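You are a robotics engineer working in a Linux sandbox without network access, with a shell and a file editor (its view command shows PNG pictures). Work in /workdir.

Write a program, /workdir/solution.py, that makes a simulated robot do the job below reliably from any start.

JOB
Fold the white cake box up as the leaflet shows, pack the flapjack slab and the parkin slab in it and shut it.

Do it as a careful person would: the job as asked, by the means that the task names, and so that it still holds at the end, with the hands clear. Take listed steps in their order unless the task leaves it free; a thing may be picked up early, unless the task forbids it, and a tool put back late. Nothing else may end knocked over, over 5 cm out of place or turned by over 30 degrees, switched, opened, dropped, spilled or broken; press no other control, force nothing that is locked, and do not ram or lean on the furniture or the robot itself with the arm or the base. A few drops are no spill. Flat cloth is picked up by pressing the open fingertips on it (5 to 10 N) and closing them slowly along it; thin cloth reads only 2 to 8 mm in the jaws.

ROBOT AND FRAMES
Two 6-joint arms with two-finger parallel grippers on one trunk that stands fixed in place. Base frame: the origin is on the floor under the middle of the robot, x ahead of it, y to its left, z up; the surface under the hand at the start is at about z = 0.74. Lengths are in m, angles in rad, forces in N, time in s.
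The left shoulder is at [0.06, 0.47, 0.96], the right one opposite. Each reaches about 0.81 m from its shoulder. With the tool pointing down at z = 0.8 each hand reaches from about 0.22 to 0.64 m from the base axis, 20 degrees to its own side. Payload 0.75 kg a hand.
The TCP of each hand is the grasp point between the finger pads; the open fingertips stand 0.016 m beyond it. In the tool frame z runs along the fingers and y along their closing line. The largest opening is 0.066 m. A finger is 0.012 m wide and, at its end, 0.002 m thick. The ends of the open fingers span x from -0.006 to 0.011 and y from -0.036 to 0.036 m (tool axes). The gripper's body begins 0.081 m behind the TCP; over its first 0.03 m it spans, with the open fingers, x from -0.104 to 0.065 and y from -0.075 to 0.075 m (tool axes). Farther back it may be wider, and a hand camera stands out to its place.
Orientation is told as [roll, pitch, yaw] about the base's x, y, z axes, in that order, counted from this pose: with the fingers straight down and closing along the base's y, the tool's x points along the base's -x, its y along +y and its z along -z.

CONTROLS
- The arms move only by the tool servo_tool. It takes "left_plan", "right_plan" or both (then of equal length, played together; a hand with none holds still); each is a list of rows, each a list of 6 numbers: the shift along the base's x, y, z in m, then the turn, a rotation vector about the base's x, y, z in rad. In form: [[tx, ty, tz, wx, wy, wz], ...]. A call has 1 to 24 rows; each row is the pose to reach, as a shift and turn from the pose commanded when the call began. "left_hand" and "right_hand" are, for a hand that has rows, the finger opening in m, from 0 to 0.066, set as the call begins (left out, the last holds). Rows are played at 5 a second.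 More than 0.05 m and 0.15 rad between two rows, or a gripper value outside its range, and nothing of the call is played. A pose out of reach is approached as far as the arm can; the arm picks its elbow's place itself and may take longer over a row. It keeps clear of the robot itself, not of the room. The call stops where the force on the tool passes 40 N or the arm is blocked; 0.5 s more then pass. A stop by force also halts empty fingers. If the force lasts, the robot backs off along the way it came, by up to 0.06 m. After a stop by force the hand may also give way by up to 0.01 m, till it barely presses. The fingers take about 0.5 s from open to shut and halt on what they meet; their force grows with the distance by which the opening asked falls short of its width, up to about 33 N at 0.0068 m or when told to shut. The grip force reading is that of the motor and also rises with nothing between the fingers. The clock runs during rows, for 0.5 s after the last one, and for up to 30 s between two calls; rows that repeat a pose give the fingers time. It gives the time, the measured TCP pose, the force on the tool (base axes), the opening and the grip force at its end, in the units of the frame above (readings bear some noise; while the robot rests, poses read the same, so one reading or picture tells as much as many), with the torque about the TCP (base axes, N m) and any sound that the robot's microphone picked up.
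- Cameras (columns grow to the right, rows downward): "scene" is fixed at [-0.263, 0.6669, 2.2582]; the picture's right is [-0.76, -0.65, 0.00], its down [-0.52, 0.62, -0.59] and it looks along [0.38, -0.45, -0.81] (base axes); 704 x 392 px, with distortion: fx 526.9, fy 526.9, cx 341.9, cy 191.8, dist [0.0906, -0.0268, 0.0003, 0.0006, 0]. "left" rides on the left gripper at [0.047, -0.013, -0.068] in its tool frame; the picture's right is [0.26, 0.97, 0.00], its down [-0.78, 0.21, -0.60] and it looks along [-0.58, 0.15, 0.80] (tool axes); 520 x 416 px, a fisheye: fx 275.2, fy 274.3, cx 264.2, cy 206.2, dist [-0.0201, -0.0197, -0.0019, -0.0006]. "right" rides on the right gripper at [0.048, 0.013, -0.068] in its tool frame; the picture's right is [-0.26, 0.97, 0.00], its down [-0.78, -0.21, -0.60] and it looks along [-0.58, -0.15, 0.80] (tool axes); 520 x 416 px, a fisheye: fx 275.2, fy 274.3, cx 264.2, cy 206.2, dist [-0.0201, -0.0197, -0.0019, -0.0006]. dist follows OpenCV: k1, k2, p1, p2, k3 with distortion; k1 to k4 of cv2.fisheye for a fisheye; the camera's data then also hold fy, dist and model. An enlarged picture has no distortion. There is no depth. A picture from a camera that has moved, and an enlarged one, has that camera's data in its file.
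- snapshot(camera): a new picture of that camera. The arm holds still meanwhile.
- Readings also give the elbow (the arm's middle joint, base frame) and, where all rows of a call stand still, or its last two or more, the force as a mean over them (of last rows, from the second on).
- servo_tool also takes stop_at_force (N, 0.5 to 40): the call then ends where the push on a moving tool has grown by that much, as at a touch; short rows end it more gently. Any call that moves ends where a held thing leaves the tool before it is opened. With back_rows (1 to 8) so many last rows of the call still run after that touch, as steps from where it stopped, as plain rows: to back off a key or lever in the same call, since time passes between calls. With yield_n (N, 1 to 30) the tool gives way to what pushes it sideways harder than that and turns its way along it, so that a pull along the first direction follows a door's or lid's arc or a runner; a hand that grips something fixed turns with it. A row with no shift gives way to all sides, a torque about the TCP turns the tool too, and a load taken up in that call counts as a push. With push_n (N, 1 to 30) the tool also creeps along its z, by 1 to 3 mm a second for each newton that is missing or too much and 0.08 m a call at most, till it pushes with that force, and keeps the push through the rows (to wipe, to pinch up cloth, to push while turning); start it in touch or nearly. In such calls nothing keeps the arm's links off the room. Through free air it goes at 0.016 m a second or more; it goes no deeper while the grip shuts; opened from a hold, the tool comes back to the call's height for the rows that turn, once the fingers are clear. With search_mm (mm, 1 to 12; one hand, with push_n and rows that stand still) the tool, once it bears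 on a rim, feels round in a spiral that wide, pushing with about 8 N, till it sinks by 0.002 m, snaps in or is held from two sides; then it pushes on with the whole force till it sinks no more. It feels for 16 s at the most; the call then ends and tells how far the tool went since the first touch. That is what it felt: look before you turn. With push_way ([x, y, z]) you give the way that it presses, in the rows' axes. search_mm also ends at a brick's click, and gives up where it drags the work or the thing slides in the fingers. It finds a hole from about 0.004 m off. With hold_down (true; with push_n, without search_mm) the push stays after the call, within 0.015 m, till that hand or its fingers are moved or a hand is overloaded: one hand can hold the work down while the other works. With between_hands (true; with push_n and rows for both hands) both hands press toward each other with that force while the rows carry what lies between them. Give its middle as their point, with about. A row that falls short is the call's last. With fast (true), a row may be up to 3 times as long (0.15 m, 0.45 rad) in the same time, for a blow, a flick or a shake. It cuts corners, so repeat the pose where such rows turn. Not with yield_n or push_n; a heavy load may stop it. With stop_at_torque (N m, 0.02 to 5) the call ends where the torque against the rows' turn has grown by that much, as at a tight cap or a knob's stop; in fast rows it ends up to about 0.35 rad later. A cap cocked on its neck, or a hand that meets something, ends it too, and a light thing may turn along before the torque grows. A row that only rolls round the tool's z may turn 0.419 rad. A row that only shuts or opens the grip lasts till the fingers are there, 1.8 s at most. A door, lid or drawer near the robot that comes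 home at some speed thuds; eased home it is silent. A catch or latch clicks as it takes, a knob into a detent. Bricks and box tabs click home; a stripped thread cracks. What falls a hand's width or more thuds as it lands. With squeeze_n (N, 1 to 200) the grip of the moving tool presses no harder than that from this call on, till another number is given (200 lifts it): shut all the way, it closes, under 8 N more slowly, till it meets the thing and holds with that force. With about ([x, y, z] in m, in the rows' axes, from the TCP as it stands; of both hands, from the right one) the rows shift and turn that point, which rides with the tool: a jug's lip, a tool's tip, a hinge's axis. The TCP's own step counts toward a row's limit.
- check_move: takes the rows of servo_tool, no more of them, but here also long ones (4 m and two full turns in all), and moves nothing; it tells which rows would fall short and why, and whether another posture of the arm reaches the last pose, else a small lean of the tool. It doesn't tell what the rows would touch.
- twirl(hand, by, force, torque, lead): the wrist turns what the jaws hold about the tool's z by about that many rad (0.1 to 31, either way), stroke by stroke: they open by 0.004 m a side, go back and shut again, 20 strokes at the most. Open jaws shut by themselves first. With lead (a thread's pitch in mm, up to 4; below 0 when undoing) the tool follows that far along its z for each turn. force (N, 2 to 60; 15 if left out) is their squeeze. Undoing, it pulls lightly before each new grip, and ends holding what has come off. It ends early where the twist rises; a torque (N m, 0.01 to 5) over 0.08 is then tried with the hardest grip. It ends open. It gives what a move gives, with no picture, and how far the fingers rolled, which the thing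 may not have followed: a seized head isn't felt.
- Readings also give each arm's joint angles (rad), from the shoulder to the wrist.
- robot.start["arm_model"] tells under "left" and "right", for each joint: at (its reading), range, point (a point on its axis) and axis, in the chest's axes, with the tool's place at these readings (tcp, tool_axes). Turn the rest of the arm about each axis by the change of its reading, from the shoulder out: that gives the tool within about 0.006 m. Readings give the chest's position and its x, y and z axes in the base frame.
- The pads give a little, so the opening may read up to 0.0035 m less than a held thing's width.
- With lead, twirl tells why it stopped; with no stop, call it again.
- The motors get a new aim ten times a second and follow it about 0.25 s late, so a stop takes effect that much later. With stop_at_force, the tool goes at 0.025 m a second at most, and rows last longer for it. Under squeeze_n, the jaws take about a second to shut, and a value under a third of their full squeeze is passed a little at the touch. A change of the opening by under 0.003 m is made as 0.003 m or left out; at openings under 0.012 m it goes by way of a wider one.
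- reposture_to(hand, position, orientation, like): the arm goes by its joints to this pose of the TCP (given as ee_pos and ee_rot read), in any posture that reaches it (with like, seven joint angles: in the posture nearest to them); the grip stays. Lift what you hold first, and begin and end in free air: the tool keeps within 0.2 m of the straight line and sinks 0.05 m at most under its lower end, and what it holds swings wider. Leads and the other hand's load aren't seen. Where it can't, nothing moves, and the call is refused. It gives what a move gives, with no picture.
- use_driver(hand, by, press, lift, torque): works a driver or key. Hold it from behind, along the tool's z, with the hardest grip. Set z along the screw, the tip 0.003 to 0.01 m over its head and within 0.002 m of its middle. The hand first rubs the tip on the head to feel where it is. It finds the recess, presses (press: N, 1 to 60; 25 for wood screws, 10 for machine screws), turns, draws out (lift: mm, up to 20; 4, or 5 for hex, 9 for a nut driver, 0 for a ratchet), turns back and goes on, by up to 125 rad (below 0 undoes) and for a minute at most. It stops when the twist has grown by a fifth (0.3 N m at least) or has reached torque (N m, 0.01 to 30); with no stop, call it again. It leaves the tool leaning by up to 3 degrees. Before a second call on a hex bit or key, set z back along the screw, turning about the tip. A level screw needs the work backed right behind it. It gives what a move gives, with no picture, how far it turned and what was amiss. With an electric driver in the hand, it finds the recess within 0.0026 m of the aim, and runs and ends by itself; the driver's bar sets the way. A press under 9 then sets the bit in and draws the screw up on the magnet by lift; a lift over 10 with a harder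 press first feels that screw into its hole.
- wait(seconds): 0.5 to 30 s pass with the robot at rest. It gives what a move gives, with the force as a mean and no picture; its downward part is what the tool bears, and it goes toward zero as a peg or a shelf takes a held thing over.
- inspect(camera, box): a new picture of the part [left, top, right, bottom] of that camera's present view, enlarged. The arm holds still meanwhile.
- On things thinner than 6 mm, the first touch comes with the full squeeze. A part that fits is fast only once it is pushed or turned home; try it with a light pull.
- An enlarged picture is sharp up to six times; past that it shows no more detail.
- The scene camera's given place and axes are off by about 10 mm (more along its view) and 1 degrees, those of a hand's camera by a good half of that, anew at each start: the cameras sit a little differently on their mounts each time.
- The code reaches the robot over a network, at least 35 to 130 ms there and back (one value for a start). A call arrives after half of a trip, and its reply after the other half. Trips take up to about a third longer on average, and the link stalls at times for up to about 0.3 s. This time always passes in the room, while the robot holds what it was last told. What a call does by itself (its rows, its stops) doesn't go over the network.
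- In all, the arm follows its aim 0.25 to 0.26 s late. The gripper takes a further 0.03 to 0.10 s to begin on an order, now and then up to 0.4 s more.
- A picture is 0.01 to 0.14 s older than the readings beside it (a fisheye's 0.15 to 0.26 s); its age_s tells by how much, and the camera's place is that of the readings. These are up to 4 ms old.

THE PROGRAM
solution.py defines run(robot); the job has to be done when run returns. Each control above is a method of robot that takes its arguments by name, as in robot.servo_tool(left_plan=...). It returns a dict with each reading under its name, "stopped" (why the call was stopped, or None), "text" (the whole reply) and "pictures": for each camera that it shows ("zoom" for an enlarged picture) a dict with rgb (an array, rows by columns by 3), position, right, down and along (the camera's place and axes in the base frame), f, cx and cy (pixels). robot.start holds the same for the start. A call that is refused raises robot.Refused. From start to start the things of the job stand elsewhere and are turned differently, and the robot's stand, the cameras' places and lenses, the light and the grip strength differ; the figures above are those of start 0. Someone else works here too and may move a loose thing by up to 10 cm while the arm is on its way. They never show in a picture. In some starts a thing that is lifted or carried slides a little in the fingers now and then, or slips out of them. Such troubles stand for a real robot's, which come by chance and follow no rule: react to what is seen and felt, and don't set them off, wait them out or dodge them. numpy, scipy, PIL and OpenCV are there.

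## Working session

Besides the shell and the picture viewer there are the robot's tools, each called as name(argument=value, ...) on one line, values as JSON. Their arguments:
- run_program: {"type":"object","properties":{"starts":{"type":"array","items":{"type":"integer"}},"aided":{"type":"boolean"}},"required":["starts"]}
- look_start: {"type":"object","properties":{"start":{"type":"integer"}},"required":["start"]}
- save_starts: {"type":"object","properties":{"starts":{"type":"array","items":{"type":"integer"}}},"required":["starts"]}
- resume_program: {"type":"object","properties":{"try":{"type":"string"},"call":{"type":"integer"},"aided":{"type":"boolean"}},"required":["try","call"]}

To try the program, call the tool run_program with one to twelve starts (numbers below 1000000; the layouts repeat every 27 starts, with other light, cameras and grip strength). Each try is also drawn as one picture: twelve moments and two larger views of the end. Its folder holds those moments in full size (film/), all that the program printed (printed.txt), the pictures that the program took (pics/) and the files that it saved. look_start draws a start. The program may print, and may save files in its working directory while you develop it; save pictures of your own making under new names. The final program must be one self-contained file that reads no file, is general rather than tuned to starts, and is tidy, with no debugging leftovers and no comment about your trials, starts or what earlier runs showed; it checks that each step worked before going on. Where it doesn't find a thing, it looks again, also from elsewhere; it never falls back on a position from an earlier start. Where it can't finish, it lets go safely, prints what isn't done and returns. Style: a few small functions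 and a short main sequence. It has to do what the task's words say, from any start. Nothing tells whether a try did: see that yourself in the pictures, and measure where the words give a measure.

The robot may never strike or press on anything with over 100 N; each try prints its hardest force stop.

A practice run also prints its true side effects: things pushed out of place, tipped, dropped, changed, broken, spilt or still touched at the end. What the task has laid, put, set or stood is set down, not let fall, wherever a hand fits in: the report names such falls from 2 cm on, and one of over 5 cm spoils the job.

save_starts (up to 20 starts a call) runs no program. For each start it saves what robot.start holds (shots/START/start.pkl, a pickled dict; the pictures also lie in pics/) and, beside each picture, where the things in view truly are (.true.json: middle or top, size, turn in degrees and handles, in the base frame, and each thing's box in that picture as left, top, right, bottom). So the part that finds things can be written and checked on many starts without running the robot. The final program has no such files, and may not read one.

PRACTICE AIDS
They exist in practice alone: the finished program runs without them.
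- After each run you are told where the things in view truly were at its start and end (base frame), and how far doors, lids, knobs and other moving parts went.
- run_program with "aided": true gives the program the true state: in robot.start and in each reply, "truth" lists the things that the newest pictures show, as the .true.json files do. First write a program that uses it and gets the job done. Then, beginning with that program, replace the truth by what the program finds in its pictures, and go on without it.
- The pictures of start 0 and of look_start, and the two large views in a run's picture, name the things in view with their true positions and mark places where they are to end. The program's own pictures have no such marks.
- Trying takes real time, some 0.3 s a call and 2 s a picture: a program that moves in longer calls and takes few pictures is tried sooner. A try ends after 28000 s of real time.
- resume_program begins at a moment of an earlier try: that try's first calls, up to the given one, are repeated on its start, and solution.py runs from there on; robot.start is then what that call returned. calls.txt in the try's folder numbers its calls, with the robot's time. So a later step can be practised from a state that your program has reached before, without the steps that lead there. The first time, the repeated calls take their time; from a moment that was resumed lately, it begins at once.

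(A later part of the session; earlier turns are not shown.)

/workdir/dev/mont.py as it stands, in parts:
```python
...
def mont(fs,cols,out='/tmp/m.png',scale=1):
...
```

```bash
cd /workdir/dev; cat see.py flat.py dbg.py mk.py
```

```text
# ---------------------------------------------------------------- edges

def peak(score, slope):
    """Index (with fraction) of the best score in each row."""
    k, i = np.clip(score.argmax(1), 1, score.shape[1] - 2), np.arange(len(score))
    a, b, c = slope[i, k - 1], slope[i, k], slope[i, k + 1]
    return k + np.clip(0.5 * (a - c) / np.minimum(a - 2 * b + c, -1e-3), -1, 1)


def fit(residuals, start, scale, soft):
    return least_squares(residuals, start, x_scale=scale, loss="cauchy", f_scale=soft, max_nfev=12).x


FINGER_EDGES = np.array([[18.27, 22.32, -33.87], [8.33, 1.77, 14.8], [8.33, 0, 14.8], [-1.53, -0.07, 14.8], [-24.26, 6.09, -49.71]])
MOUNT_SPREAD = vec(6, 6, 6, 0.007, 0.007, 0.007)


def find_mount(arm, views):
    """The hand camera's true place on the gripper, from the outline of the open fingers."""
    points, tangents = [], []
    for s in (-1, 1):
        V = (FINGER_EDGES + (0, arm.opening / 2, 0)) * (1, s, 1)
        for a, ts in ((0, np.linspace(0.1, 0.95, 14)), (2, np.linspace(0.25, 0.75, 4)), (3, np.linspace(0.05, 0.85, 16))):
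            points += [V[a] + (V[a + 1] - V[a]) * t for t in ts]
            tangents += [unit(V[a + 1] - V[a]) * s] * len(ts)
    points, tangents, x = np.array(points), np.array(tangents), np.zeros(6)

    def camera(x):
        return pose(turn(x[3:]) @ MOUNT[arm.hand][:3, :3], MOUNT[arm.hand][:3, 3] + x[:3])

    for span in (40, 30, 16, 8, 4, 3):
        u, n = views[0].across(points, tangents, camera(x))
        offsets = np.arange(-span - 1, span + 1.1, 0.5)
        light = np.max([np.nan_to_num(v.colours(u[:, None] + offsets[:, None] * n[:, None])).max(2) for v in views], 0)
        slope = light[:, 4:] - light[:, :-4]
        score = slope * (light[:, :-4] < 0.7 * light[:, 4:]) * (np.minimum.accumulate(light, 1)[:, :-4] < 70)
        found, good = u + (offsets[2] + peak(score, slope) / 2)[:, None] * n, score.max(1) > 20
        x = fit(lambda x: np.r_[((views[0].project(points, camera(x)) - found) * n).sum(1)[good], x / MOUNT_SPREAD * span / 8],
                x, MOUNT_SPREAD, span / 5)
    miss = np.abs(((views[0].project(points, camera(x)) - found) * n).sum(1))
    return camera(x), np.mean(good & (miss < 0.7))


HALF=np.array([(0,-176),(28.5,-176),(30.5,-179),(60.5,-179),(62.5,-176),(75.5,-176),(79,-131.3),(79,-124.6),(83.3,-124.6),(83.3,-82),(82,-76.5),(82,-73.3),(84.7,-73.3),(84.7,-131.7),(118,-131.7),(128,-111.5),(128,-73.3),(130,-73.3),(130,73.3),(128,73.3),(128,108),(118,127.3),(85,127.3),(85,73.3),(82,73.3),(82,124.7),(78.3,124.7),(78.3,130),(85.5,131.3),(93.5,136.5),(101.5,145.5),(109.7,158),(117.7,173.7),(117.7,244.5),(78.3,259.7),(78.3,267.8),(72,267.8),(61,306.6),(0,306.6)])
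OUTLINE=np.r_[HALF,HALF[-2:0:-1]*[-1,1]]
CARD=2.7
def _samples():
    P=[];N=[]
    for a,b in zip(OUTLINE,np.roll(OUTLINE,-1,0)):
        l=np.linalg.norm(b-a);n=np.array([b[1]-a[1],a[0]-b[0]])/l
        if l<9 or (81<abs(a[0]+b[0])/2<86 and abs(n[0])>.9): continue
        m=max(1,int(l/4)-1)
        for t in (np.arange(m)+1)/(m+1): P.append([*(a+(b-a)*t),0]);N.append([*n,0])
    return np.array(P),np.array(N)
SP,SN=_samples()
def flat_edges(view,cam,span):
    """cam: camera pose in the blank's frame"""
    P=SP.copy();P[:,2]=CARD*(((cam[:3,3]-P)*SN).sum(1)<0)
    u,n=view.across(P,np.cross([0,0,1],SN),cam)
    s=np.arange(-span-3,span+3.1,.5);C=view.colours(u[:,None]+s[:,None]*n[:,None]);B=C[...,2];R=C[...,0];r=B/(R+1)
    g=np.nan_to_num(B[:,5:-7]-B[:,7:-5]);ok=(r[:,:-12]>0.75)&(B[:,:-12]>80)&(r[:,12:]<0.72)&(R[:,12:]>50)&(B[:,12:]<0.7*B[:,:-12])
    sc=g*ok*np.exp(-(s[6:-6]/span)**2);good=(sc.max(1)>4)&(put(inv(cam),P)[:,2]>10)
    return P[good],(u+(s[6]+peak(sc,g)/2)[:,None]*n)[good],n[good]
def flat_fit(view,box,spread=vec(10,10,10,.06,.06,.06),spans=(45,30,20,12,6,3)):
    x=np.zeros(6);C=inv(box)@view.pose
    for span in spans:
        P,U,n=flat_edges(view,C@nudge(x),span)
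        x=fit(lambda x:np.r_[((view.project(P,C@nudge(x))-U)*n).sum(1),x/spread*span/6],x,spread,span/5)
    e=((view.project(P,C@nudge(x))-U)*n).sum(1);ok=abs(e)<1.2
    return P[ok],U[ok],n[ok]
ARM_SPREAD=np.r_[8,8,4,np.radians([.7,.7,.7,1,1,1,3,3,1.5])]
def fit_arm(arm,views,box):
    def miss(x): return np.concatenate([((v.project(v.edges[0],inv(box)@arm.tool(v.q,x)@arm.mount)-v.edges[1])*v.edges[2]).sum(1) for v in views])
    for soft in (10,2,1):
        arm.error=fit(lambda x:np.r_[miss(x),x/ARM_SPREAD*0.9],arm.error,ARM_SPREAD,soft)
    return np.median(abs(miss(arm.error)))
def park_pose(h): return pose(lean(0,0),(330,-SIGN[h]*480,1030))
def look_poses(arm,box):
    s=SIGN[arm.hand];out=[]
    for heading,tilt,roll,dist,y in((58,15,0,230,-20),(100,25,70,190,0),(100,35,120,170,-30),(20,25,120,180,20),(20,20,-100,180,0),(75,25,-120,180,20),(90,15,-60,220,0)):
        R=lean(s*heading,tilt,s*roll);look=R@unit(vec(-0.3,0,0.95));target=put(box,(0,30,0))+vec(0,-s*y,0)
        T=tool_at(target-look*dist,R,MOUNT[arm.hand][:3,3]);T[2,3]=max(T[2,3],810)
        if joint_room(arm.joints(T))>0.12: out.append(T)
    return out
def calibrate(rig,box):
    for h in HANDS:
        arm=rig.arms[h];views=[]
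        for T in look_poses(arm,box):
            tr=rig.swing(h,T);rig.play({h:tr+tr[-1:]*2},rest=True);arm.learn_sag()
            views.append(rig.picture(h))
        arm.mount,q=find_mount(arm,views)
        for v in views: v.pose=arm.tool(v.q)@arm.mount;v.edges=flat_fit(v,box)
        m=fit_arm(arm,views,box)
        for v in views: v.edges=flat_fit(v,box,spans=(4,3)) if not setattr(v,'pose',arm.tool(v.q)@arm.mount) else None
        m=fit_arm(arm,views,box)
        print(h,'mount',q,len(views),[len(v.edges[0]) for v in views],'px',round(m,2),np.round(arm.error[:3],1),np.round(np.degrees(arm.error[3:]),1))
        rig.play({h:rig.swing(h,park_pose(h))},rest=True);arm.learn_sag()


import pickle,base64,traceback
np.set_printoptions(precision=1,suppress=True,linewidth=220)
LOC={'':(0,0),'left lid wing':(-95.3,199.4),'right lid wing':(95.3,199.4),'lid':(0,196.3),'left back ear':(-105.4,100.3),'right back ear':(105.4,100.3),'back wall':(0,100.8),'lid flap':(0,287.2),'right front ear':(105.5,-102.3),'left front ear':(-105.5,-102.3),'front wall':(0,-100.8),'left side':(-105.7,0),'right side':(105.7,0),'wall top':(0,-128.1),'inner wall':(0,-155.1)}
SHORT={'left lid wing':'Lw','right lid wing':'Rw','lid':'lid','left back ear':'Lb','right back ear':'Rb','back wall':'back','lid flap':'flap','right front ear':'Rf','left front ear':'Lf','front wall':'front','left side':'L','right side':'R','wall top':'top','inner wall':'inner'}
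def true_flat(T):
    D={t['name'][15:]:t['centre'][:2] for t in T if t['name'].startswith('white') and 'centre' in t}
    A=np.array([LOC[k] for k in D]);B=np.array(list(D.values()))*1000;a=A-A.mean(0);b=B-B.mean(0)
    th=np.arctan2((a[:,0]*b[:,1]-a[:,1]*b[:,0]).sum(),(a*b).sum())
    return on_table(*(B.mean(0)-rz(th)[:2,:2]@A.mean(0)),th)
class Spy:
    def __init__(s,robot,n=0): s.robot=robot;s.start=robot.start;s.Refused=robot.Refused;s.n=n;s.log=[];s.last=robot.start
    def __getattr__(s,name):
        def f(**k):
            s.n+=1;r=getattr(s.robot,name)(**k);s.last=r
            s.log.append((s.n,name,k,{a:(v if a!='pictures' else {n:{a:b for a,b in p.items() if a!='rgb'} for n,p in v.items()}) for a,v in r.items()}))
            if name=='servo_tool':
                extra=[l for l in r['text'].split('\n') if not l.startswith(('time','left_','right_','chest','left joints','right joints'))]
                extra=[l[:150] for l in extra if not l.startswith('stops so far')]
                if extra: print('   NOTE',s.n,extra)
            return r
        return f
def checkpoint(rig,name):
    d={k:v for k,v in rig.__dict__.items() if k not in('robot','arms','scene0')};d['arms']={h:dict(a.__dict__) for h,a in rig.arms.items()}
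    pickle.dump((rig.robot.n,d),open(f'ck_{name}.pkl','wb'));print('CHECKPOINT',name,rig.robot.n)
def begin(robot):
    if 'RESUME' not in globals():
        rig=Rig(Spy(robot));rig.scene0=View(robot.start['pictures']['scene']);return rig
    n,d=pickle.loads(base64.b64decode(RESUME));d=dict(d);rig=Rig.__new__(Rig);rig.robot=Spy(robot,n);rig.arms={}
    for h,a in d.pop('arms').items(): rig.arms[h]=Arm.__new__(Arm);rig.arms[h].push=np.zeros(3);rig.arms[h].__dict__.update(a)
    rig.__dict__.update(d);rig.scene0=rig.picture('scene');return rig
def truth(rig,tag='',cams=('scene',),width=None):
    A={};b=None
    for c in cams:
        if c=='scene':
            u=rig.scene0.project(put(rig.box,(0,30,40)));w=width or rig.scene0.focal[0]*620/np.linalg.norm(rig.scene0.pose[:3,3]-rig.box[:3,3]);w=min(w,700);h=w*392/704
            u=np.clip(u,(w/2,h/2),(704-w/2,392-h/2));rig.picture('scene',[int(u[0]-w/2),int(u[1]-h/2),int(u[0]+w/2),int(u[1]+h/2)])
        else: rig.picture(c)
        for t in rig.robot.last.get('truth',[]):
            if 'now' in t and t['name'][15:] in SHORT: A[SHORT[t['name'][15:]]]=t['now']
            if t['name']=='white cake box': b=t;rig.true_box=on_table(t['centre'][0]*1000,t['centre'][1]*1000,np.radians(t['yaw']))
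    print(rig.robot.n,tag,'|',' '.join(f'{k}={A[k]:.1f}' for k in('L','R','Lf','Rf','front','top','inner','Lb','Rb','back','lid','Lw','Rw','flap') if k in A and abs(A[k])>0.6),'|',b and (b['centre'],b['yaw'],b['tilt']))
    return A,b
def show(rig,h,tag='',part=TIP):
    a=rig.arms[h];B=inv(rig.box)
    print(rig.robot.n,tag,h,'tip',put(B@a.tool(),part),'aim',put(B@a.tool(a.aim),part),'F',B[:3,:3]@a.force,'open %.1f'%a.opening)
def guarded(f):
    def run(robot):
        rig=begin(robot)
        try: f(rig)
        except Exception: traceback.print_exc(file=__import__('sys').stdout)
        pickle.dump(rig.robot.log,open('log.pkl','wb'))
    return run
#!/usr/bin/env python3
import sys,glob,base64,pickle,os
os.chdir('/workdir/dev');src=''
for a in sys.argv[1:]:
    if a.startswith('@'):
        run,name=a[1:].split(':');f=glob.glob(f'/workdir/runs/{run}*/ck_{name}.pkl');assert len(f)==1,f
        raw=open(f[0],'rb').read();src+=f'\nRESUME={base64.b64encode(raw)!r}\n'
        import pickletools
        n=[arg for op,arg,_ in pickletools.genops(raw) if op.name.startswith('BININT')][0]
        print('resume',f[0].split('/')[3],n)
    else: src+=open(a+'.py').read()
open('../solution.py','w').write(src);compile(src,'s','exec')
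```

```bash
cd /workdir/dev; cat e9.py e10.py e12.py mont.py ov.py lg.py; ls ../runs ../pics ../runs/020*
```

```text
@guarded
def run(rig):
    B=rig.box;h='right'
    w=62;R=ry(np.radians(3.5))@lean(90,28,0);inner=lambda w:vec(8.3,w/2,15);outer=lambda w:vec(8.3,-w/2,15)
    def P(z,w): return tool_at((74,-10,z),R,inner(w))
    def both(tag=''):
        r=rig.call('wait',seconds=1.0)
        a=rig.arms[h];A,b=truth(rig,tag,('right',));M=inv(B)@a.tool();print('      ',put(M,inner(a.opening)),put(M,outer(a.opening)),a.force,round(a.opening,1),r['right_gripper_force'],r['right_moment'])
    def mv(*a,**k): rig.move(h,*a,**k)
    N=(0,0,-31)
    mv(B@P(2.7,w),push=N);both()
    mv(*[B@P(2.7,w)]*6,push=N,grip=0,squeeze_n=18);both('shut')
    w=rig.arms[h].opening;T=inv(B)@rig.arms[h].tool();pivot=put(T,inner(w));pivot[2]=2.7;T=tool_at(pivot,R,inner(w))
    for a in (4,8,12,16,20,25,30,35,40):
        mv(B@spin(T,pivot,(0,-1,0),a),push=N);both(str(a))
        if rig.arms[h].opening<40: break
    T=rig.arms[h].tool(rig.arms[h].aim)
    mv(T,T,T,push=N,grip=66);both('open')
    rig.move(h,pose(p=(0,0,60))@T,step=15);truth(rig,'free',('scene','right'))
@guarded
def run(rig):
    B=rig.box;h='right'
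    w=66;R=rx(np.radians(3))@lean(0,33,0);inner=lambda w:vec(8.3,w/2,15);outer=lambda w:vec(8.3,-w/2,15)
    def P(z,w): return tool_at((100,-70,z),R,inner(w))
    def both(tag=''):
        a=rig.arms[h];A,b=truth(rig,tag,('right',));M=inv(B)@a.tool();print('      ',put(M,inner(a.opening)),put(M,outer(a.opening)),a.force,round(a.opening,1),g[0])
    g=[0]
    def mv(*a,**k): rig.move(h,*a,**k);g[0]=rig.robot.last['right_gripper_force'],rig.robot.last['right_moment']
    rig.play({h:rig.swing(h,B@P(80,w))},{h:w});rig.reach(h,B@P(10,w))
    mv(B@P(2.7,w));mv(B@P(2.7,w),push=(0,0,-18));both()
    mv(*[B@P(2.7,w)]*6,push=(0,0,-18),grip=0,squeeze_n=10);both('shut')
    w=rig.arms[h].opening;T=inv(B)@rig.arms[h].tool();pivot=put(T,inner(w));pivot[2]=2.7;T=tool_at(pivot,R,inner(w))
    for a in (5,10,15,20,25,30,35,40):
        mv(B@spin(T,pivot,(-1,0,0),a),push=(0,0,-18));both(str(a))
        if rig.arms[h].opening<40: break
    T=rig.arms[h].tool(rig.arms[h].aim)
    mv(T,T,T,push=(0,0,-15),grip=66);both('open')
    rig.move(h,pose(p=(0,-20,60))@T,step=15);truth(rig,'free',('scene','right'))
    rig.call('wait',seconds=10);truth(rig,'10s',('scene','right',))
def strive(rig,h,T,part,k=0.3,n=3,tol=1.5):
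    a=rig.arms[h]
    rig.move(h,T,push=a.push)
    for _ in range(n):
        e=put(T,part)-put(a.tool(),part)
        if np.linalg.norm(e)<tol: break
        rig.move(h,T,push=a.push+k*e)
@guarded
def run(rig):
    B=rig.box;h='right'
    RL=lean(-80,40,0);rig.move('left',B@tool_at((0,45,20),RL));rig.reach('left',B@tool_at((45,30,14),RL));rig.move('left',B@tool_at((45,30,6),RL));rig.move('left',B@tool_at((45,30,6),RL),push=(0,0,-22))
    w=66;R=rx(np.radians(3))@lean(0,33,0);inner=lambda w:vec(8.3,w/2,15)
    def P(z,w): return tool_at((100,-70,z),R,inner(w))
    mv=lambda *a,**k: rig.move(h,*a,**k)
    mv(pose(p=(0,0,60))@rig.arms[h].tool(),step=20)
    rig.play({h:rig.swing(h,B@P(60,w))},{h:w});rig.reach(h,B@P(10,w))
    mv(B@P(2.7,w));mv(B@P(2.7,w),push=(0,0,-15))
    mv(*[B@P(2.7,w)]*6,push=(0,0,-15),grip=0,squeeze_n=10)
    w=rig.arms[h].opening;T=inv(B)@rig.arms[h].tool();pivot=put(T,inner(w));pivot[2]=2.7;T=tool_at(pivot,R,inner(w))
    mv(*[B@spin(T,pivot,(-1,0,0),a) for a in (10,20,30)],push=(0,0,-12));truth(rig,'30',('right','left'))
    mv(*[B@spin(T,pivot,(-1,0,0),a) for a in (38,44)],push=(0,0,-8));truth(rig,'44',('right',))
    T=rig.arms[h].tool(rig.arms[h].aim)
    mv(T,T,T,push=(0,0,-5),grip=66);mv(pose(p=(0,-10,60))@T,step=15)
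    w=66;R=lean(90,56,90);part=vec(3.4,-w/2,15)
    def P(x,y,z): return B@tool_at((x,y,z),R,part)
    rig.play({h:rig.swing(h,P(117,-150,50))});rig.reach(h,P(117,-145,6));truth(rig,'free',('right',));checkpoint(rig,'ear')
    for y in (-120,-95,-80,-72,-64):
        strive(rig,h,P(117,y,3),part);show(rig,h,str(rig.arms[h].push),part);truth(rig,'',('right',))
    for a in (10,15,20,30,40,50):
        a=np.radians(a);r=35.5
        strive(rig,h,P(81.5+r*np.cos(a),-64,r*np.sin(a)),part);show(rig,h,str(rig.arms[h].push),part);truth(rig,'',('right',))
    checkpoint(rig,'up')
import sys,glob,cv2,numpy as np,os
def mont(fs,cols,out='/tmp/m.png',scale=1):
    ims=[cv2.imread(f) for f in fs]
    h=max(i.shape[0] for i in ims);w=max(i.shape[1] for i in ims)
    W=np.zeros((h*((len(ims)+cols-1)//cols),w*cols,3),np.uint8)
    for k,(i,f) in enumerate(zip(ims,fs)):
        i=i.copy();cv2.putText(i,os.path.basename(f)[:-4],(5,18),0,0.6,(0,255,255),2)
        W[k//cols*h:k//cols*h+i.shape[0],k%cols*w:k%cols*w+i.shape[1]]=i
    if scale!=1: W=cv2.resize(W,None,fx=scale,fy=scale,interpolation=cv2.INTER_AREA)
    cv2.imwrite(out,W)
if __name__=='__main__':
    run=sorted(glob.glob('/workdir/runs/*'),key=os.path.getmtime)[-1] if sys.argv[1]=='last' else glob.glob('/workdir/runs/'+sys.argv[1]+'*')[0]
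    fs=[f for f in sorted(glob.glob(run+'/pics/'+sys.argv[2]+'.png')) if not os.path.basename(f).startswith('000')]
    if len(sys.argv)>5: fs=eval('fs['+sys.argv[5]+']')
    print(run,len(fs));mont(fs,int(sys.argv[3]),scale=float(sys.argv[4]) if len(sys.argv)>4 else 1)
import sys,pickle,glob,os,json
for m in ('core','see','flat'): exec(open(f'/workdir/dev/{m}.py').read())
def load(f):
    d=json.load(open(f[:-4]+'.json'));d['rgb']=cv2.imread(f)[...,::-1].copy();return View(d)
def arms(run):
    n,d=pickle.load(open(sorted(glob.glob(run+'/ck_*.pkl'))[0],'rb'));A={}
    for h in HANDS: A[h]=Arm.__new__(Arm);A[h].__dict__.update(d['arms'][h])
    return A,d
def draw(im,v,P,col,s):
    Q=np.concatenate([np.linspace(a,b,12) for a,b in zip(P,P[1:])]);ok=put(inv(v.pose),Q)[:,2]>3;u=(v.project(Q)+.5)*s-.5
    for k in range(len(Q)-1):
        if ok[k] and ok[k+1] and abs(u[k:k+2]).max()<5000: cv2.line(im,tuple(np.int32(u[k]*8)),tuple(np.int32(u[k+1]*8)),col,1,cv2.LINE_AA,3)
if __name__=='__main__':
    A,d=arms('/workdir/runs/008_start11');ims=[]
    for f in sys.argv[1:]:
        f=glob.glob('/workdir/runs/'+f)[0];v=load(f);h=f[:-4].split('_')[-1];a=A[h];q=inverse(h,v.given@inv(MOUNT[h]));v.pose=a.tool(q)@a.mount
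        im=cv2.resize(cv2.imread(f),None,fx=1.5,fy=1.5,interpolation=cv2.INTER_CUBIC)
        draw(im,v,put(d['box'],np.c_[np.r_[OUTLINE,OUTLINE[:1]],np.full(len(OUTLINE)+1,2.7)]),(0,0,255),1.5);ims.append(im)
    cv2.imwrite('/tmp/m.png',np.hstack(ims))
import sys,pickle,glob,os
exec(open('/workdir/dev/core.py').read())
np.set_printoptions(precision=1,suppress=True,linewidth=220)
run=glob.glob('/workdir/runs/'+sys.argv[1]+'*')[0];h=sys.argv[2];a,b=int(sys.argv[3]),int(sys.argv[4])
n,d=pickle.load(open(sorted(glob.glob(run+'/ck_*.pkl'))[0],'rb'));arm=Arm.__new__(Arm);arm.__dict__.update(d['arms'][h])
for n,name,k,r in pickle.load(open(run+'/log.pkl','rb')):
    if a<=n<=b and name=='servo_tool' and h+'_plan' in k:
        arm.read(r);M=inv(d['box'])@arm.tool();w=arm.opening
        print(n,len(k[h+'_plan']),put(M,(8.3,w/2,15)),put(M,(8.3,-w/2,15)),arm.force,'w %.1f'%w,r[h+'_gripper_force'],r[h+'_moment'])
../pics:

../runs:
003_start7
004_start11
005_start12
005_start22
006_start13
006_start6
007_start22
008_start11
009_start11
010_start11
011_start11
012_start11
013_start11
014_start11
015_start11
016_start11
017_start11
018_start11
019_start11
020_start11

../runs/020_start11:
calls.txt
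ck_ear.pkl
ck_up.pkl
film
film.png
log.pkl
pics
printed.txt
solution.py
```

View /workdir/start0/pics/000_scene.png

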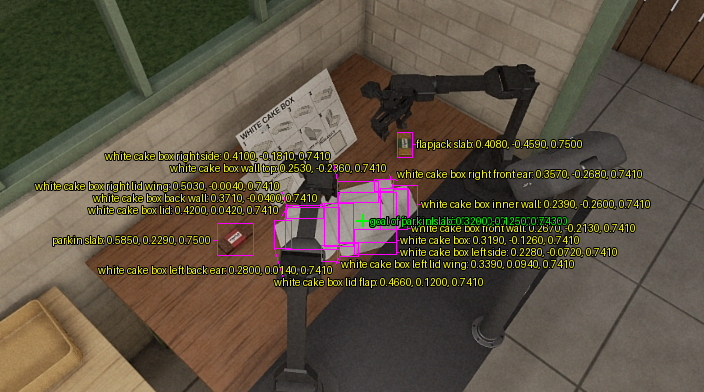

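```bash
cd /workdir/dev; ls ../runs/017*/pics | grep png | tr '\n' ' '; echo; ls ../runs/018*/pics | grep png| tr '\n' ' '; cat ../runs/017*/printed.txt | cut -c1-200 | tail -30; cat dev2.py; ls -la /tmp/meas.pkl
```

```text
051_scene.png 062_right.png 064_right.png 067_right.png 069_right.png 071_right.png 073_right.png 076_right.png 078_right.png 080_right.png 082_right.png 084_right.png 087_zoom.png 088_right.png 091_zoom.png 092_right.png 
064_right.png 065_scene.png 068_right.png 072_right.png 075_right.png 079_right.png 082_right.png 086_right.png 089_right.png 093_right.png 096_right.png 099_right.png 103_right.png 46  |  | ([0.337, 0.004, 0.742], 2.0, 0)
       [100.5 -69.7   3.2] [ 100.3 -135.5   -0.4] [-0.2 -2.1 18.4] 65.9 (0.2, [-0.62, -0.08, 0.0])
48 shut |  | ([0.337, 0.004, 0.742], 2.0, 0)
       [102.  -81.8   2.3] [ 100.7 -135.5   -0.3] [-5.9 -6.8 27.2] 53.8 (8.8, [-0.56, 0.18, -0.27])
50 5 | Rf=3.1 | ([0.337, 0.004, 0.742], 2.0, 0)
       [102.  -82.3   2.3] [ 100.7 -135.2    2.7] [-2.6 -4.9 18. ] 52.9 (8.9, [0.64, -0.05, 0.11])
52 10 | Rf=8.0 | ([0.337, 0.004, 0.742], 2.0, 0)
       [102.  -82.    3.1] [ 100.7 -134.7    8. ] [-2.3 -4.1 18.8] 52.9 (8.2, [0.65, -0.05, 0.08])
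54 15 | Rf=12.9 | ([0.337, 0.004, 0.742], 2.0, 0)
       [102.  -81.7   3. ] [ 100.8 -133.6   12.6] [-1.2 -4.1 19.4] 52.8 (8.1, [0.58, -0.06, 0.05])
56 20 | Rf=17.5 | ([0.337, 0.004, 0.742], 2.0, 0)
       [102.1 -81.6   4. ] [ 100.9 -132.7   17.5] [-1.6 -4.3 20.4] 52.8 (8.5, [0.59, -0.03, 0.13])
58 25 | Rf=22.1 | ([0.337, 0.004, 0.742], 2.0, 0)
       [102.2 -81.3   4.4] [ 101.  -131.    22.1] [-0.3 -3.7 20.7] 52.8 (8.2, [0.62, -0.01, -0.09])
60 30 | Rf=26.8 | ([0.337, 0.004, 0.742], 2.0, 0)
       [102.2 -81.    4.6] [ 101.  -129.1   26.4] [-1.1 -4.3 21.8] 52.8 (7.8, [0.6, -0.09, -0.21])
62 35 | Rf=31.6 | ([0.337, 0.004, 0.742], 2.0, 0)
       [102.2 -80.3   5.3] [ 101.3 -126.3   31. ] [-1.  -4.9 22.1] 52.7 (8.1, [0.6, -0.12, -0.31])
64 40 | Rf=36.3 | ([0.336, 0.004, 0.742], 2.0, 0)
       [102.1 -80.2   5.4] [ 101.4 -124.    34.8] [ 0.1 -3.3 21.8] 52.7 (7.1, [0.57, -0.12, -0.26])
66 open |  | ([0.336, 0.004, 0.742], 2.0, 0)
       [101.9 -77.5   3. ] [ 101.3 -129.8   39.3] [-0.6 -4.2 20.9] 63.7 (0.1, [0.4, 0.0, -0.12])
69 free | Rf=7.2 | ([0.334, 0.0, 0.742], 1.0, 0)
72 10s | Rf=7.2 | ([0.334, 0.0, 0.742], 1.0, 0)
exec(open('/workdir/dev/ov.py').read().split("if __name__")[0])
exec(open('/workdir/dev/dbg.py').read().split("class Spy")[0])
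A,d=arms('/workdir/runs/008_start11');h='right';a=A[h];V=[]
for run in ('008','009','010','012','013','014','017','019','020'):
    R=glob.glob(f'/workdir/runs/{run}*')[0];log=pickle.load(open(R+'/log.pkl','rb'))
    snaps=[(n,r) for n,name,k,r in log if name=='snapshot' and k['camera']==h]
    fs=[f for f in sorted(glob.glob(R+f'/pics/*_{h}.png')) if '000_' not in f];fs=fs[len(fs)-len(snaps):]
    for (n,r),f in zip(snaps,fs):
        T=[t for t in r['truth'] if t['name'].startswith('white')]
        if max(abs(t.get('now',0)) for t in T)>1.5: continue
        box=true_flat(T) if run!='008' else d['box']
        v=load(f);v.q=inverse(h,v.given@inv(MOUNT[h]));v.pose=a.tool(v.q)@a.mount;v.edges=flat_fit(v,box,spans=(30,20,12,6,3));v.box=box;v.name=f'{run}:{n}'
        last=[r for m,name,k,r in log if m<n and h+'_ft_force' in r];v.F=np.array(last[-1][h+'_ft_force']) if last else np.zeros(3)
        C=inv(box)@v.pose;x=fit(lambda x:np.r_[((v.project(v.edges[0],C@nudge(x))-v.edges[1])*v.edges[2]).sum(1),x/vec(10,10,10,.06,.06,.06)*.3],np.zeros(6),vec(10,10,10,.06,.06,.06),1);v.meas=box@C@nudge(x)
        if len(v.edges[0])>45: V.append(v)
pickle.dump([(v.name,v.q,v.meas,v.F,len(v.edges[0])) for v in V],open('/tmp/meas.pkl','wb'))
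for v in V:
    T0=v.pose@inv(a.mount);T1=v.meas@inv(a.mount);print(v.name,len(v.edges[0]),np.round(v.q,2),v.F,put(T1,TIP)-put(T0,TIP),np.degrees(turn_of(T1[:3,:3]@T0[:3,:3].T)))
-rw-r--r-- 1 agent agent 25254 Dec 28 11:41 /tmp/meas.pkl
```

```bash
cd /workdir/dev; for r in 015 016 018; do echo == $r; cat ../runs/$r*/printed.txt | cut -c1-170 | tail -24; done
```

```text
== 015
51 2 | R=2.4 | ([0.34, 0.005, 0.741], 2.0, 0)
       [ 77.6 -10.4   2.1] [133.8 -10.1   1.9] [ 5.5  6.7 17.5] 56.2 10.2
53 4 | R=4.8 | ([0.34, 0.005, 0.741], 2.0, 0)
       [ 77.4 -10.5   2.3] [133.6 -10.1   4. ] [ 4.1  5.1 17.3] 56.2 9.7
55 6 | R=7.3 | ([0.34, 0.005, 0.741], 2.0, 0)
       [ 77.3 -10.6   2.5] [133.1 -10.4   6.1] [ 7.8  8.3 16.7] 56.0 9.6
57 7 | R=8.1 | ([0.34, 0.005, 0.741], 2.0, 0)
       [ 77.3 -10.7   2.5] [133.  -10.5   6.6] [ 6.1  7.  16. ] 55.9 9.5
59 8 | R=9.3 | ([0.34, 0.005, 0.741], 2.0, 0)
       [ 77.  -10.7   2.8] [132.7 -10.5   8. ] [ 7.7  9.1 15.4] 55.9 9.8
61 9 | R=8.6 | ([0.339, 0.004, 0.741], 1.0, 0)
       [ 77.3 -12.1   2.5] [131.5 -11.9   8.1] [ 5.9  7.8 15.9] 54.5 9.2
63 10 | R=9.5 | ([0.339, 0.004, 0.741], 1.0, 0)
       [ 77.3 -12.2   2.5] [131.3 -12.    9. ] [ 5.5  6.8 16.9] 54.4 9.6
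65 12 | R=12.1 | ([0.339, 0.004, 0.741], 1.0, 0)
       [ 77.2 -12.3   2.8] [130.7 -12.1  11.2] [ 7.   6.3 14.7] 54.2 9.6
67 14 |  | ([0.339, 0.004, 0.741], 1.0, 0)
       [ 77.8 -12.5   2.6] [124.7 -12.2  11.2] [ 2.8  1.4 18.7] 47.6 0.1
69 17 |  | ([0.34, 0.004, 0.741], 1.0, 0)
       [ 79.  -12.5   2.8] [108.9 -11.4   9.8] [-1.5 -0.3 18.7] 30.8 0.0
71 open |  | ([0.336, 0.002, 0.741], 1.0, 0)
       [ 74. -16.   3.] [137.  -15.8  19. ] [1.1 0.2 9.8] 65.0 0.1
74 free |  | ([0.335, 0.002, 0.742], 1.0, 0)
76 10s |  | ([0.335, 0.002, 0.742], 1.0, 0)
== 016
       [-97.3 -73.8   3.2] [ -97.3 -136.     0.1] [-1.7 -5.2 22.1] 62.2 (9.5, [0.08, 0.03, 0.08])
   NOTE 53 None ["right hand out of reach, approached as far as the arm can: row 1 (row 1: the arm would meet the robot's body; short by 0.018 m and 0.105 rad)"]
54 15 |  | ([0.336, 0.003, 0.742], 1.0, 0)
       [-97.3 -73.9   3.1] [ -97.3 -136.     0.1] [-1.5 -4.3 22.3] 62.2 (9.7, [0.22, 0.03, 0.09])
   NOTE 55 None ["right hand out of reach, approached as far as the arm can: row 1 (row 1: the arm would meet the robot's body; short by 0.017 m and 0.105 rad)"]
56 20 |  | ([0.336, 0.003, 0.742], 1.0, 0)
       [-97.3 -73.9   3.1] [ -97.3 -136.     0.1] [-1.2 -4.1 21.9] 62.2 (9.4, [0.23, -0.01, 0.05])
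   NOTE 57 None ["right hand out of reach, approached as far as the arm can: row 1 (row 1: the arm would meet the robot's body; short by 0.018 m and 0.122 rad)"]
58 25 |  | ([0.336, 0.003, 0.742], 1.0, 0)
       [-97.3 -73.9   3.1] [ -97.3 -136.     0.1] [-0.2 -4.3 22.2] 62.2 (9.5, [0.26, 0.04, 0.04])
   NOTE 59 None ["right hand out of reach, approached as far as the arm can: row 1 (row 1: the arm would meet the robot's body; short by 0.016 m and 0.122 rad)"]
60 30 |  | ([0.336, 0.003, 0.742], 1.0, 0)
       [-97.3 -73.9   3.1] [ -97.3 -136.     0.1] [-1.6 -5.4 22.4] 62.2 (9.3, [0.33, 0.0, 0.07])
   NOTE 61 None ["right hand out of reach, approached as far as the arm can: row 1 (row 1: the arm would meet the robot's body; short by 0.017 m and 0.122 rad)"]
62 40 |  | ([0.336, 0.003, 0.742], 1.0, 0)
       [-97.3 -73.9   3.1] [ -97.3 -136.     0.1] [-1.5 -5.4 22.4] 62.2 (9.5, [0.35, 0.01, 0.04])
   NOTE 63 None ["right hand out of reach, approached as far as the arm can: row 1 (row 1: the arm would meet the robot's body; short by 0.017 m and 0.122 rad)"]
64 50 |  | ([0.336, 0.003, 0.742], 1.0, 0)
       [-97.3 -73.9   3.1] [ -97.3 -136.     0.1] [-1.5 -5.6 23.1] 62.2 (9.1, [0.37, 0.0, 0.08])
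   NOTE 65 None ["right hand out of reach, approached as far as the arm can: row 1 (row 1: the arm would meet the robot's body; short by 0.015 m and 0.035 rad)"]
66 open |  | ([0.336, 0.004, 0.742], 1.0, 0)
       [-97.  -70.7   3.7] [ -97.2 -136.5    0.2] [ 1.3  0.7 22.5] 65.9 (0.0, [-0.85, 0.06, -0.01])
69 free |  | ([0.333, -0.001, 0.742], 1.0, 0)
72 10s |  | ([0.333, -0.001, 0.742], 1.0, 0)
== 018
    try: f(rig)
         ~^^^^^
  File "solution.py", line 520, in run
    mv(T,T,T,push=N,grip=66);both('open')
    ~~^^^^^^^^^^^^^^^^^^^^^^
  File "solution.py", line 511, in mv
    def mv(*a,**k): rig.move(h,*a,**k)
                    ~~~~~~~~^^^^^^^^^^
  File "solution.py", line 277, in move
    return self.play({hand: self.line(hand, poses, step)}, None if grip is None else {hand: grip}, **options)
           ~~~~~~~~~^^^^^^^^^^^^^^^^^^^^^^^^^^^^^^^^^^^^^^^^^^^^^^^^^^^^^^^^^^^^^^^^^^^^^^^^^^^^^^^^^^^^^^^^^
  File "solution.py", line 240, in play
    reply = self.call("servo_tool", **arguments)
  File "solution.py", line 215, in call
    reply = getattr(self.robot, control)(**arguments)
  File "solution.py", line 462, in f
    s.n+=1;r=getattr(s.robot,name)(**k);s.last=r
             ~~~~~~~~~~~~~~~~~~~~~^^^^^
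           ~~~~~~~~~~~~^^
Refused: row 1 steps farther than a row can; nothing moved
```

```bash
cd /workdir/dev; python3 - <<'E'
from mont import mont
import glob
R=glob.glob('/workdir/runs/017*')[0]+'/pics/'
mont([R+f+'.png' for f in ('062_right','084_right','088_right','087_zoom')],2)
E
cat ../runs/018*/printed.txt | cut -c1-170 | head -24
```

```text
50  |  | ([0.339, 0.005, 0.741], 2.0, 0)
       [ 76.  -11.    2.5] [137.6  -9.8  -0.2] [-7.5 -7.2 31.4] 61.6 0.0 [0.06, -0.73, -0.26]
53 shut |  | ([0.342, 0.005, 0.741], 2.0, 0)
       [ 83.6 -10.8   2.1] [135.6 -10.3  -0.2] [-3.  -2.2 30.3] 52.1 16.4 [0.08, 0.26, 0.04]
56 4 | R=3.4 | ([0.342, 0.005, 0.741], 2.0, 0)
       [ 83.5 -10.8   2.3] [135.5 -10.6   2.9] [ 6.7  7.8 25. ] 52.0 15.3 [0.04, 0.81, -0.03]
59 8 | R=8.1 | ([0.342, 0.005, 0.741], 2.0, 0)
       [ 83.3 -11.2   2.5] [134.8 -11.    6.8] [ 7.2  7.8 23.9] 51.7 16.5 [-0.01, 0.79, 0.02]
62 12 | R=12.2 | ([0.342, 0.005, 0.741], 2.0, 0)
       [ 83.3 -11.5   2.8] [134.2 -11.4  10.3] [ 8.2  9.7 22.5] 51.5 16.9 [0.09, 0.77, -0.05]
65 16 | R=14.8 | ([0.341, 0.004, 0.741], 1.0, 0)
       [ 87.5 -12.8   2.9] [132.2 -12.7  12.8] [ 8.9  8.1 21.4] 45.8 15.4 [0.07, 0.49, -0.02]
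68 20 | R=17.7 | ([0.34, 0.004, 0.741], 1.0, 0)
       [ 87.7 -13.7   3.2] [130.4 -13.7  15.2] [ 9.2  8.3 20.6] 44.3 16.3 [0.08, 0.4, -0.11]
71 25 | R=22.3 | ([0.34, 0.003, 0.741], 1.0, 0)
       [ 87.1 -14.1   3.6] [128.6 -14.   19.1] [10.2  8.4 19. ] 44.3 16.5 [0.06, 0.53, -0.09]
74 30 | R=27.1 | ([0.339, 0.003, 0.741], 1.0, 0)
       [ 86.2 -14.3   3.6] [126.3 -14.3  22.4] [ 9.2  8.6 20.9] 44.3 16.3 [0.04, 0.45, -0.11]
77 35 | R=31.0 | ([0.339, 0.003, 0.741], 1.0, 0)
       [ 85.8 -14.3   3.7] [124.4 -14.6  25.6] [ 4.6  7.2 20.8] 44.3 15.9 [0.04, 0.39, -0.28]
   NOTE 78 ['stopped in row 2 (right hand): the force on the tool passed its limit at 40 N (the readings are from after the stop); the commanded pose is now the me']
80 40 | R=9.9 Lb=0.7 back=0.9 lid=0.8 | ([0.348, 0.0, 0.746], 2.0, 2)
       [ 92.1 -15.9   8.3] [ 92.1 -15.9   8.3] [-1.6  0.3 -0.3] 0.0 22.0 [-0.02, 0.01, -0.04]
Traceback (most recent call last):
```

View /tmp/m.png

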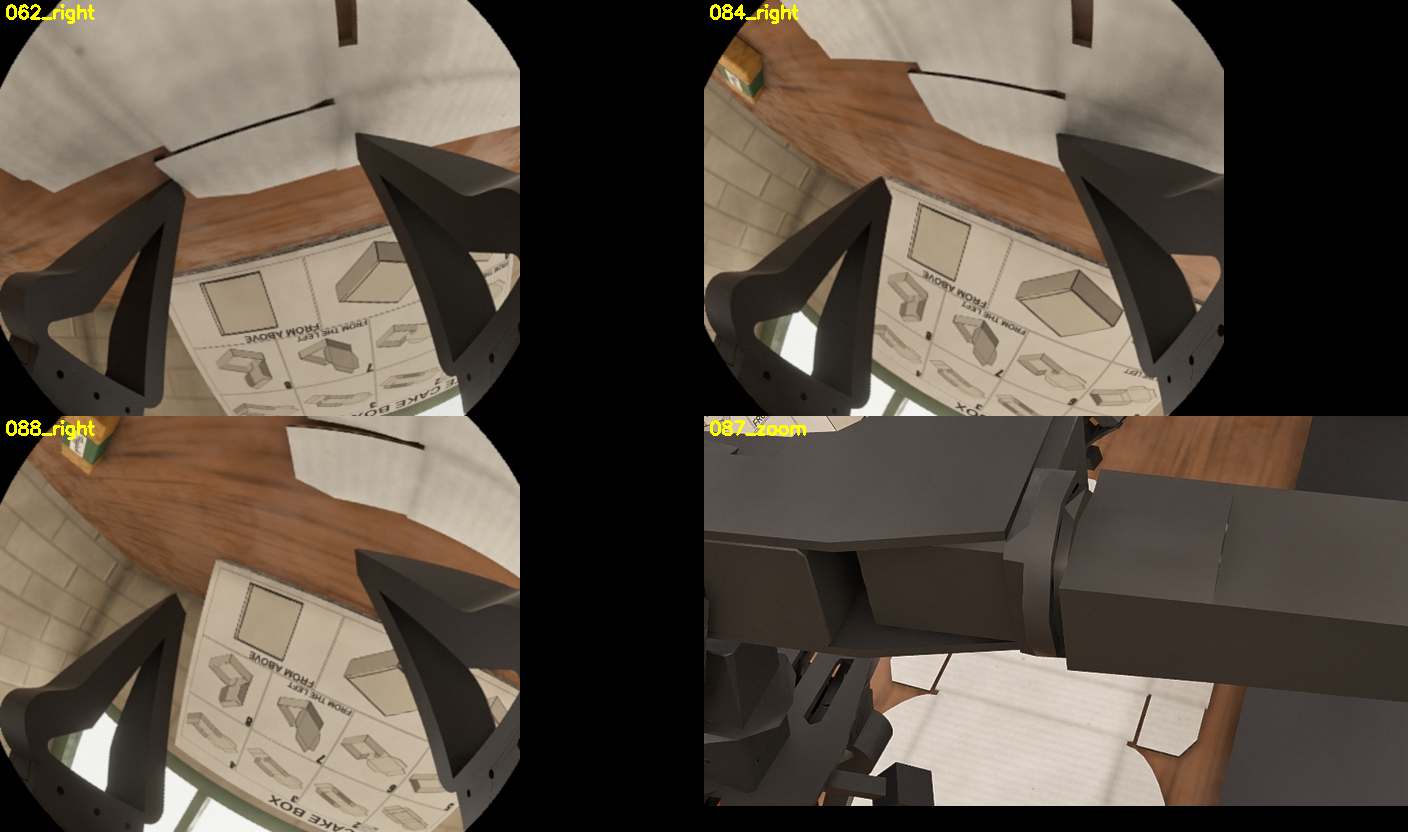

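```bash
cd /workdir/dev; python3 - <<'E'
from mont import mont
mont([f'/workdir/shots/{k}/pics/000_scene.png' for k in (11,14,5,20)],2)
E
ls /workdir/shots/11 /workdir/shots/11/pics
```

```text
/workdir/shots/11:
pics
start.pkl

/workdir/shots/11/pics:
000_left.json
000_left.png
000_left.true.json
000_right.json
000_right.png
000_right.true.json
000_scene.json
000_scene.png
000_scene.true.json
```

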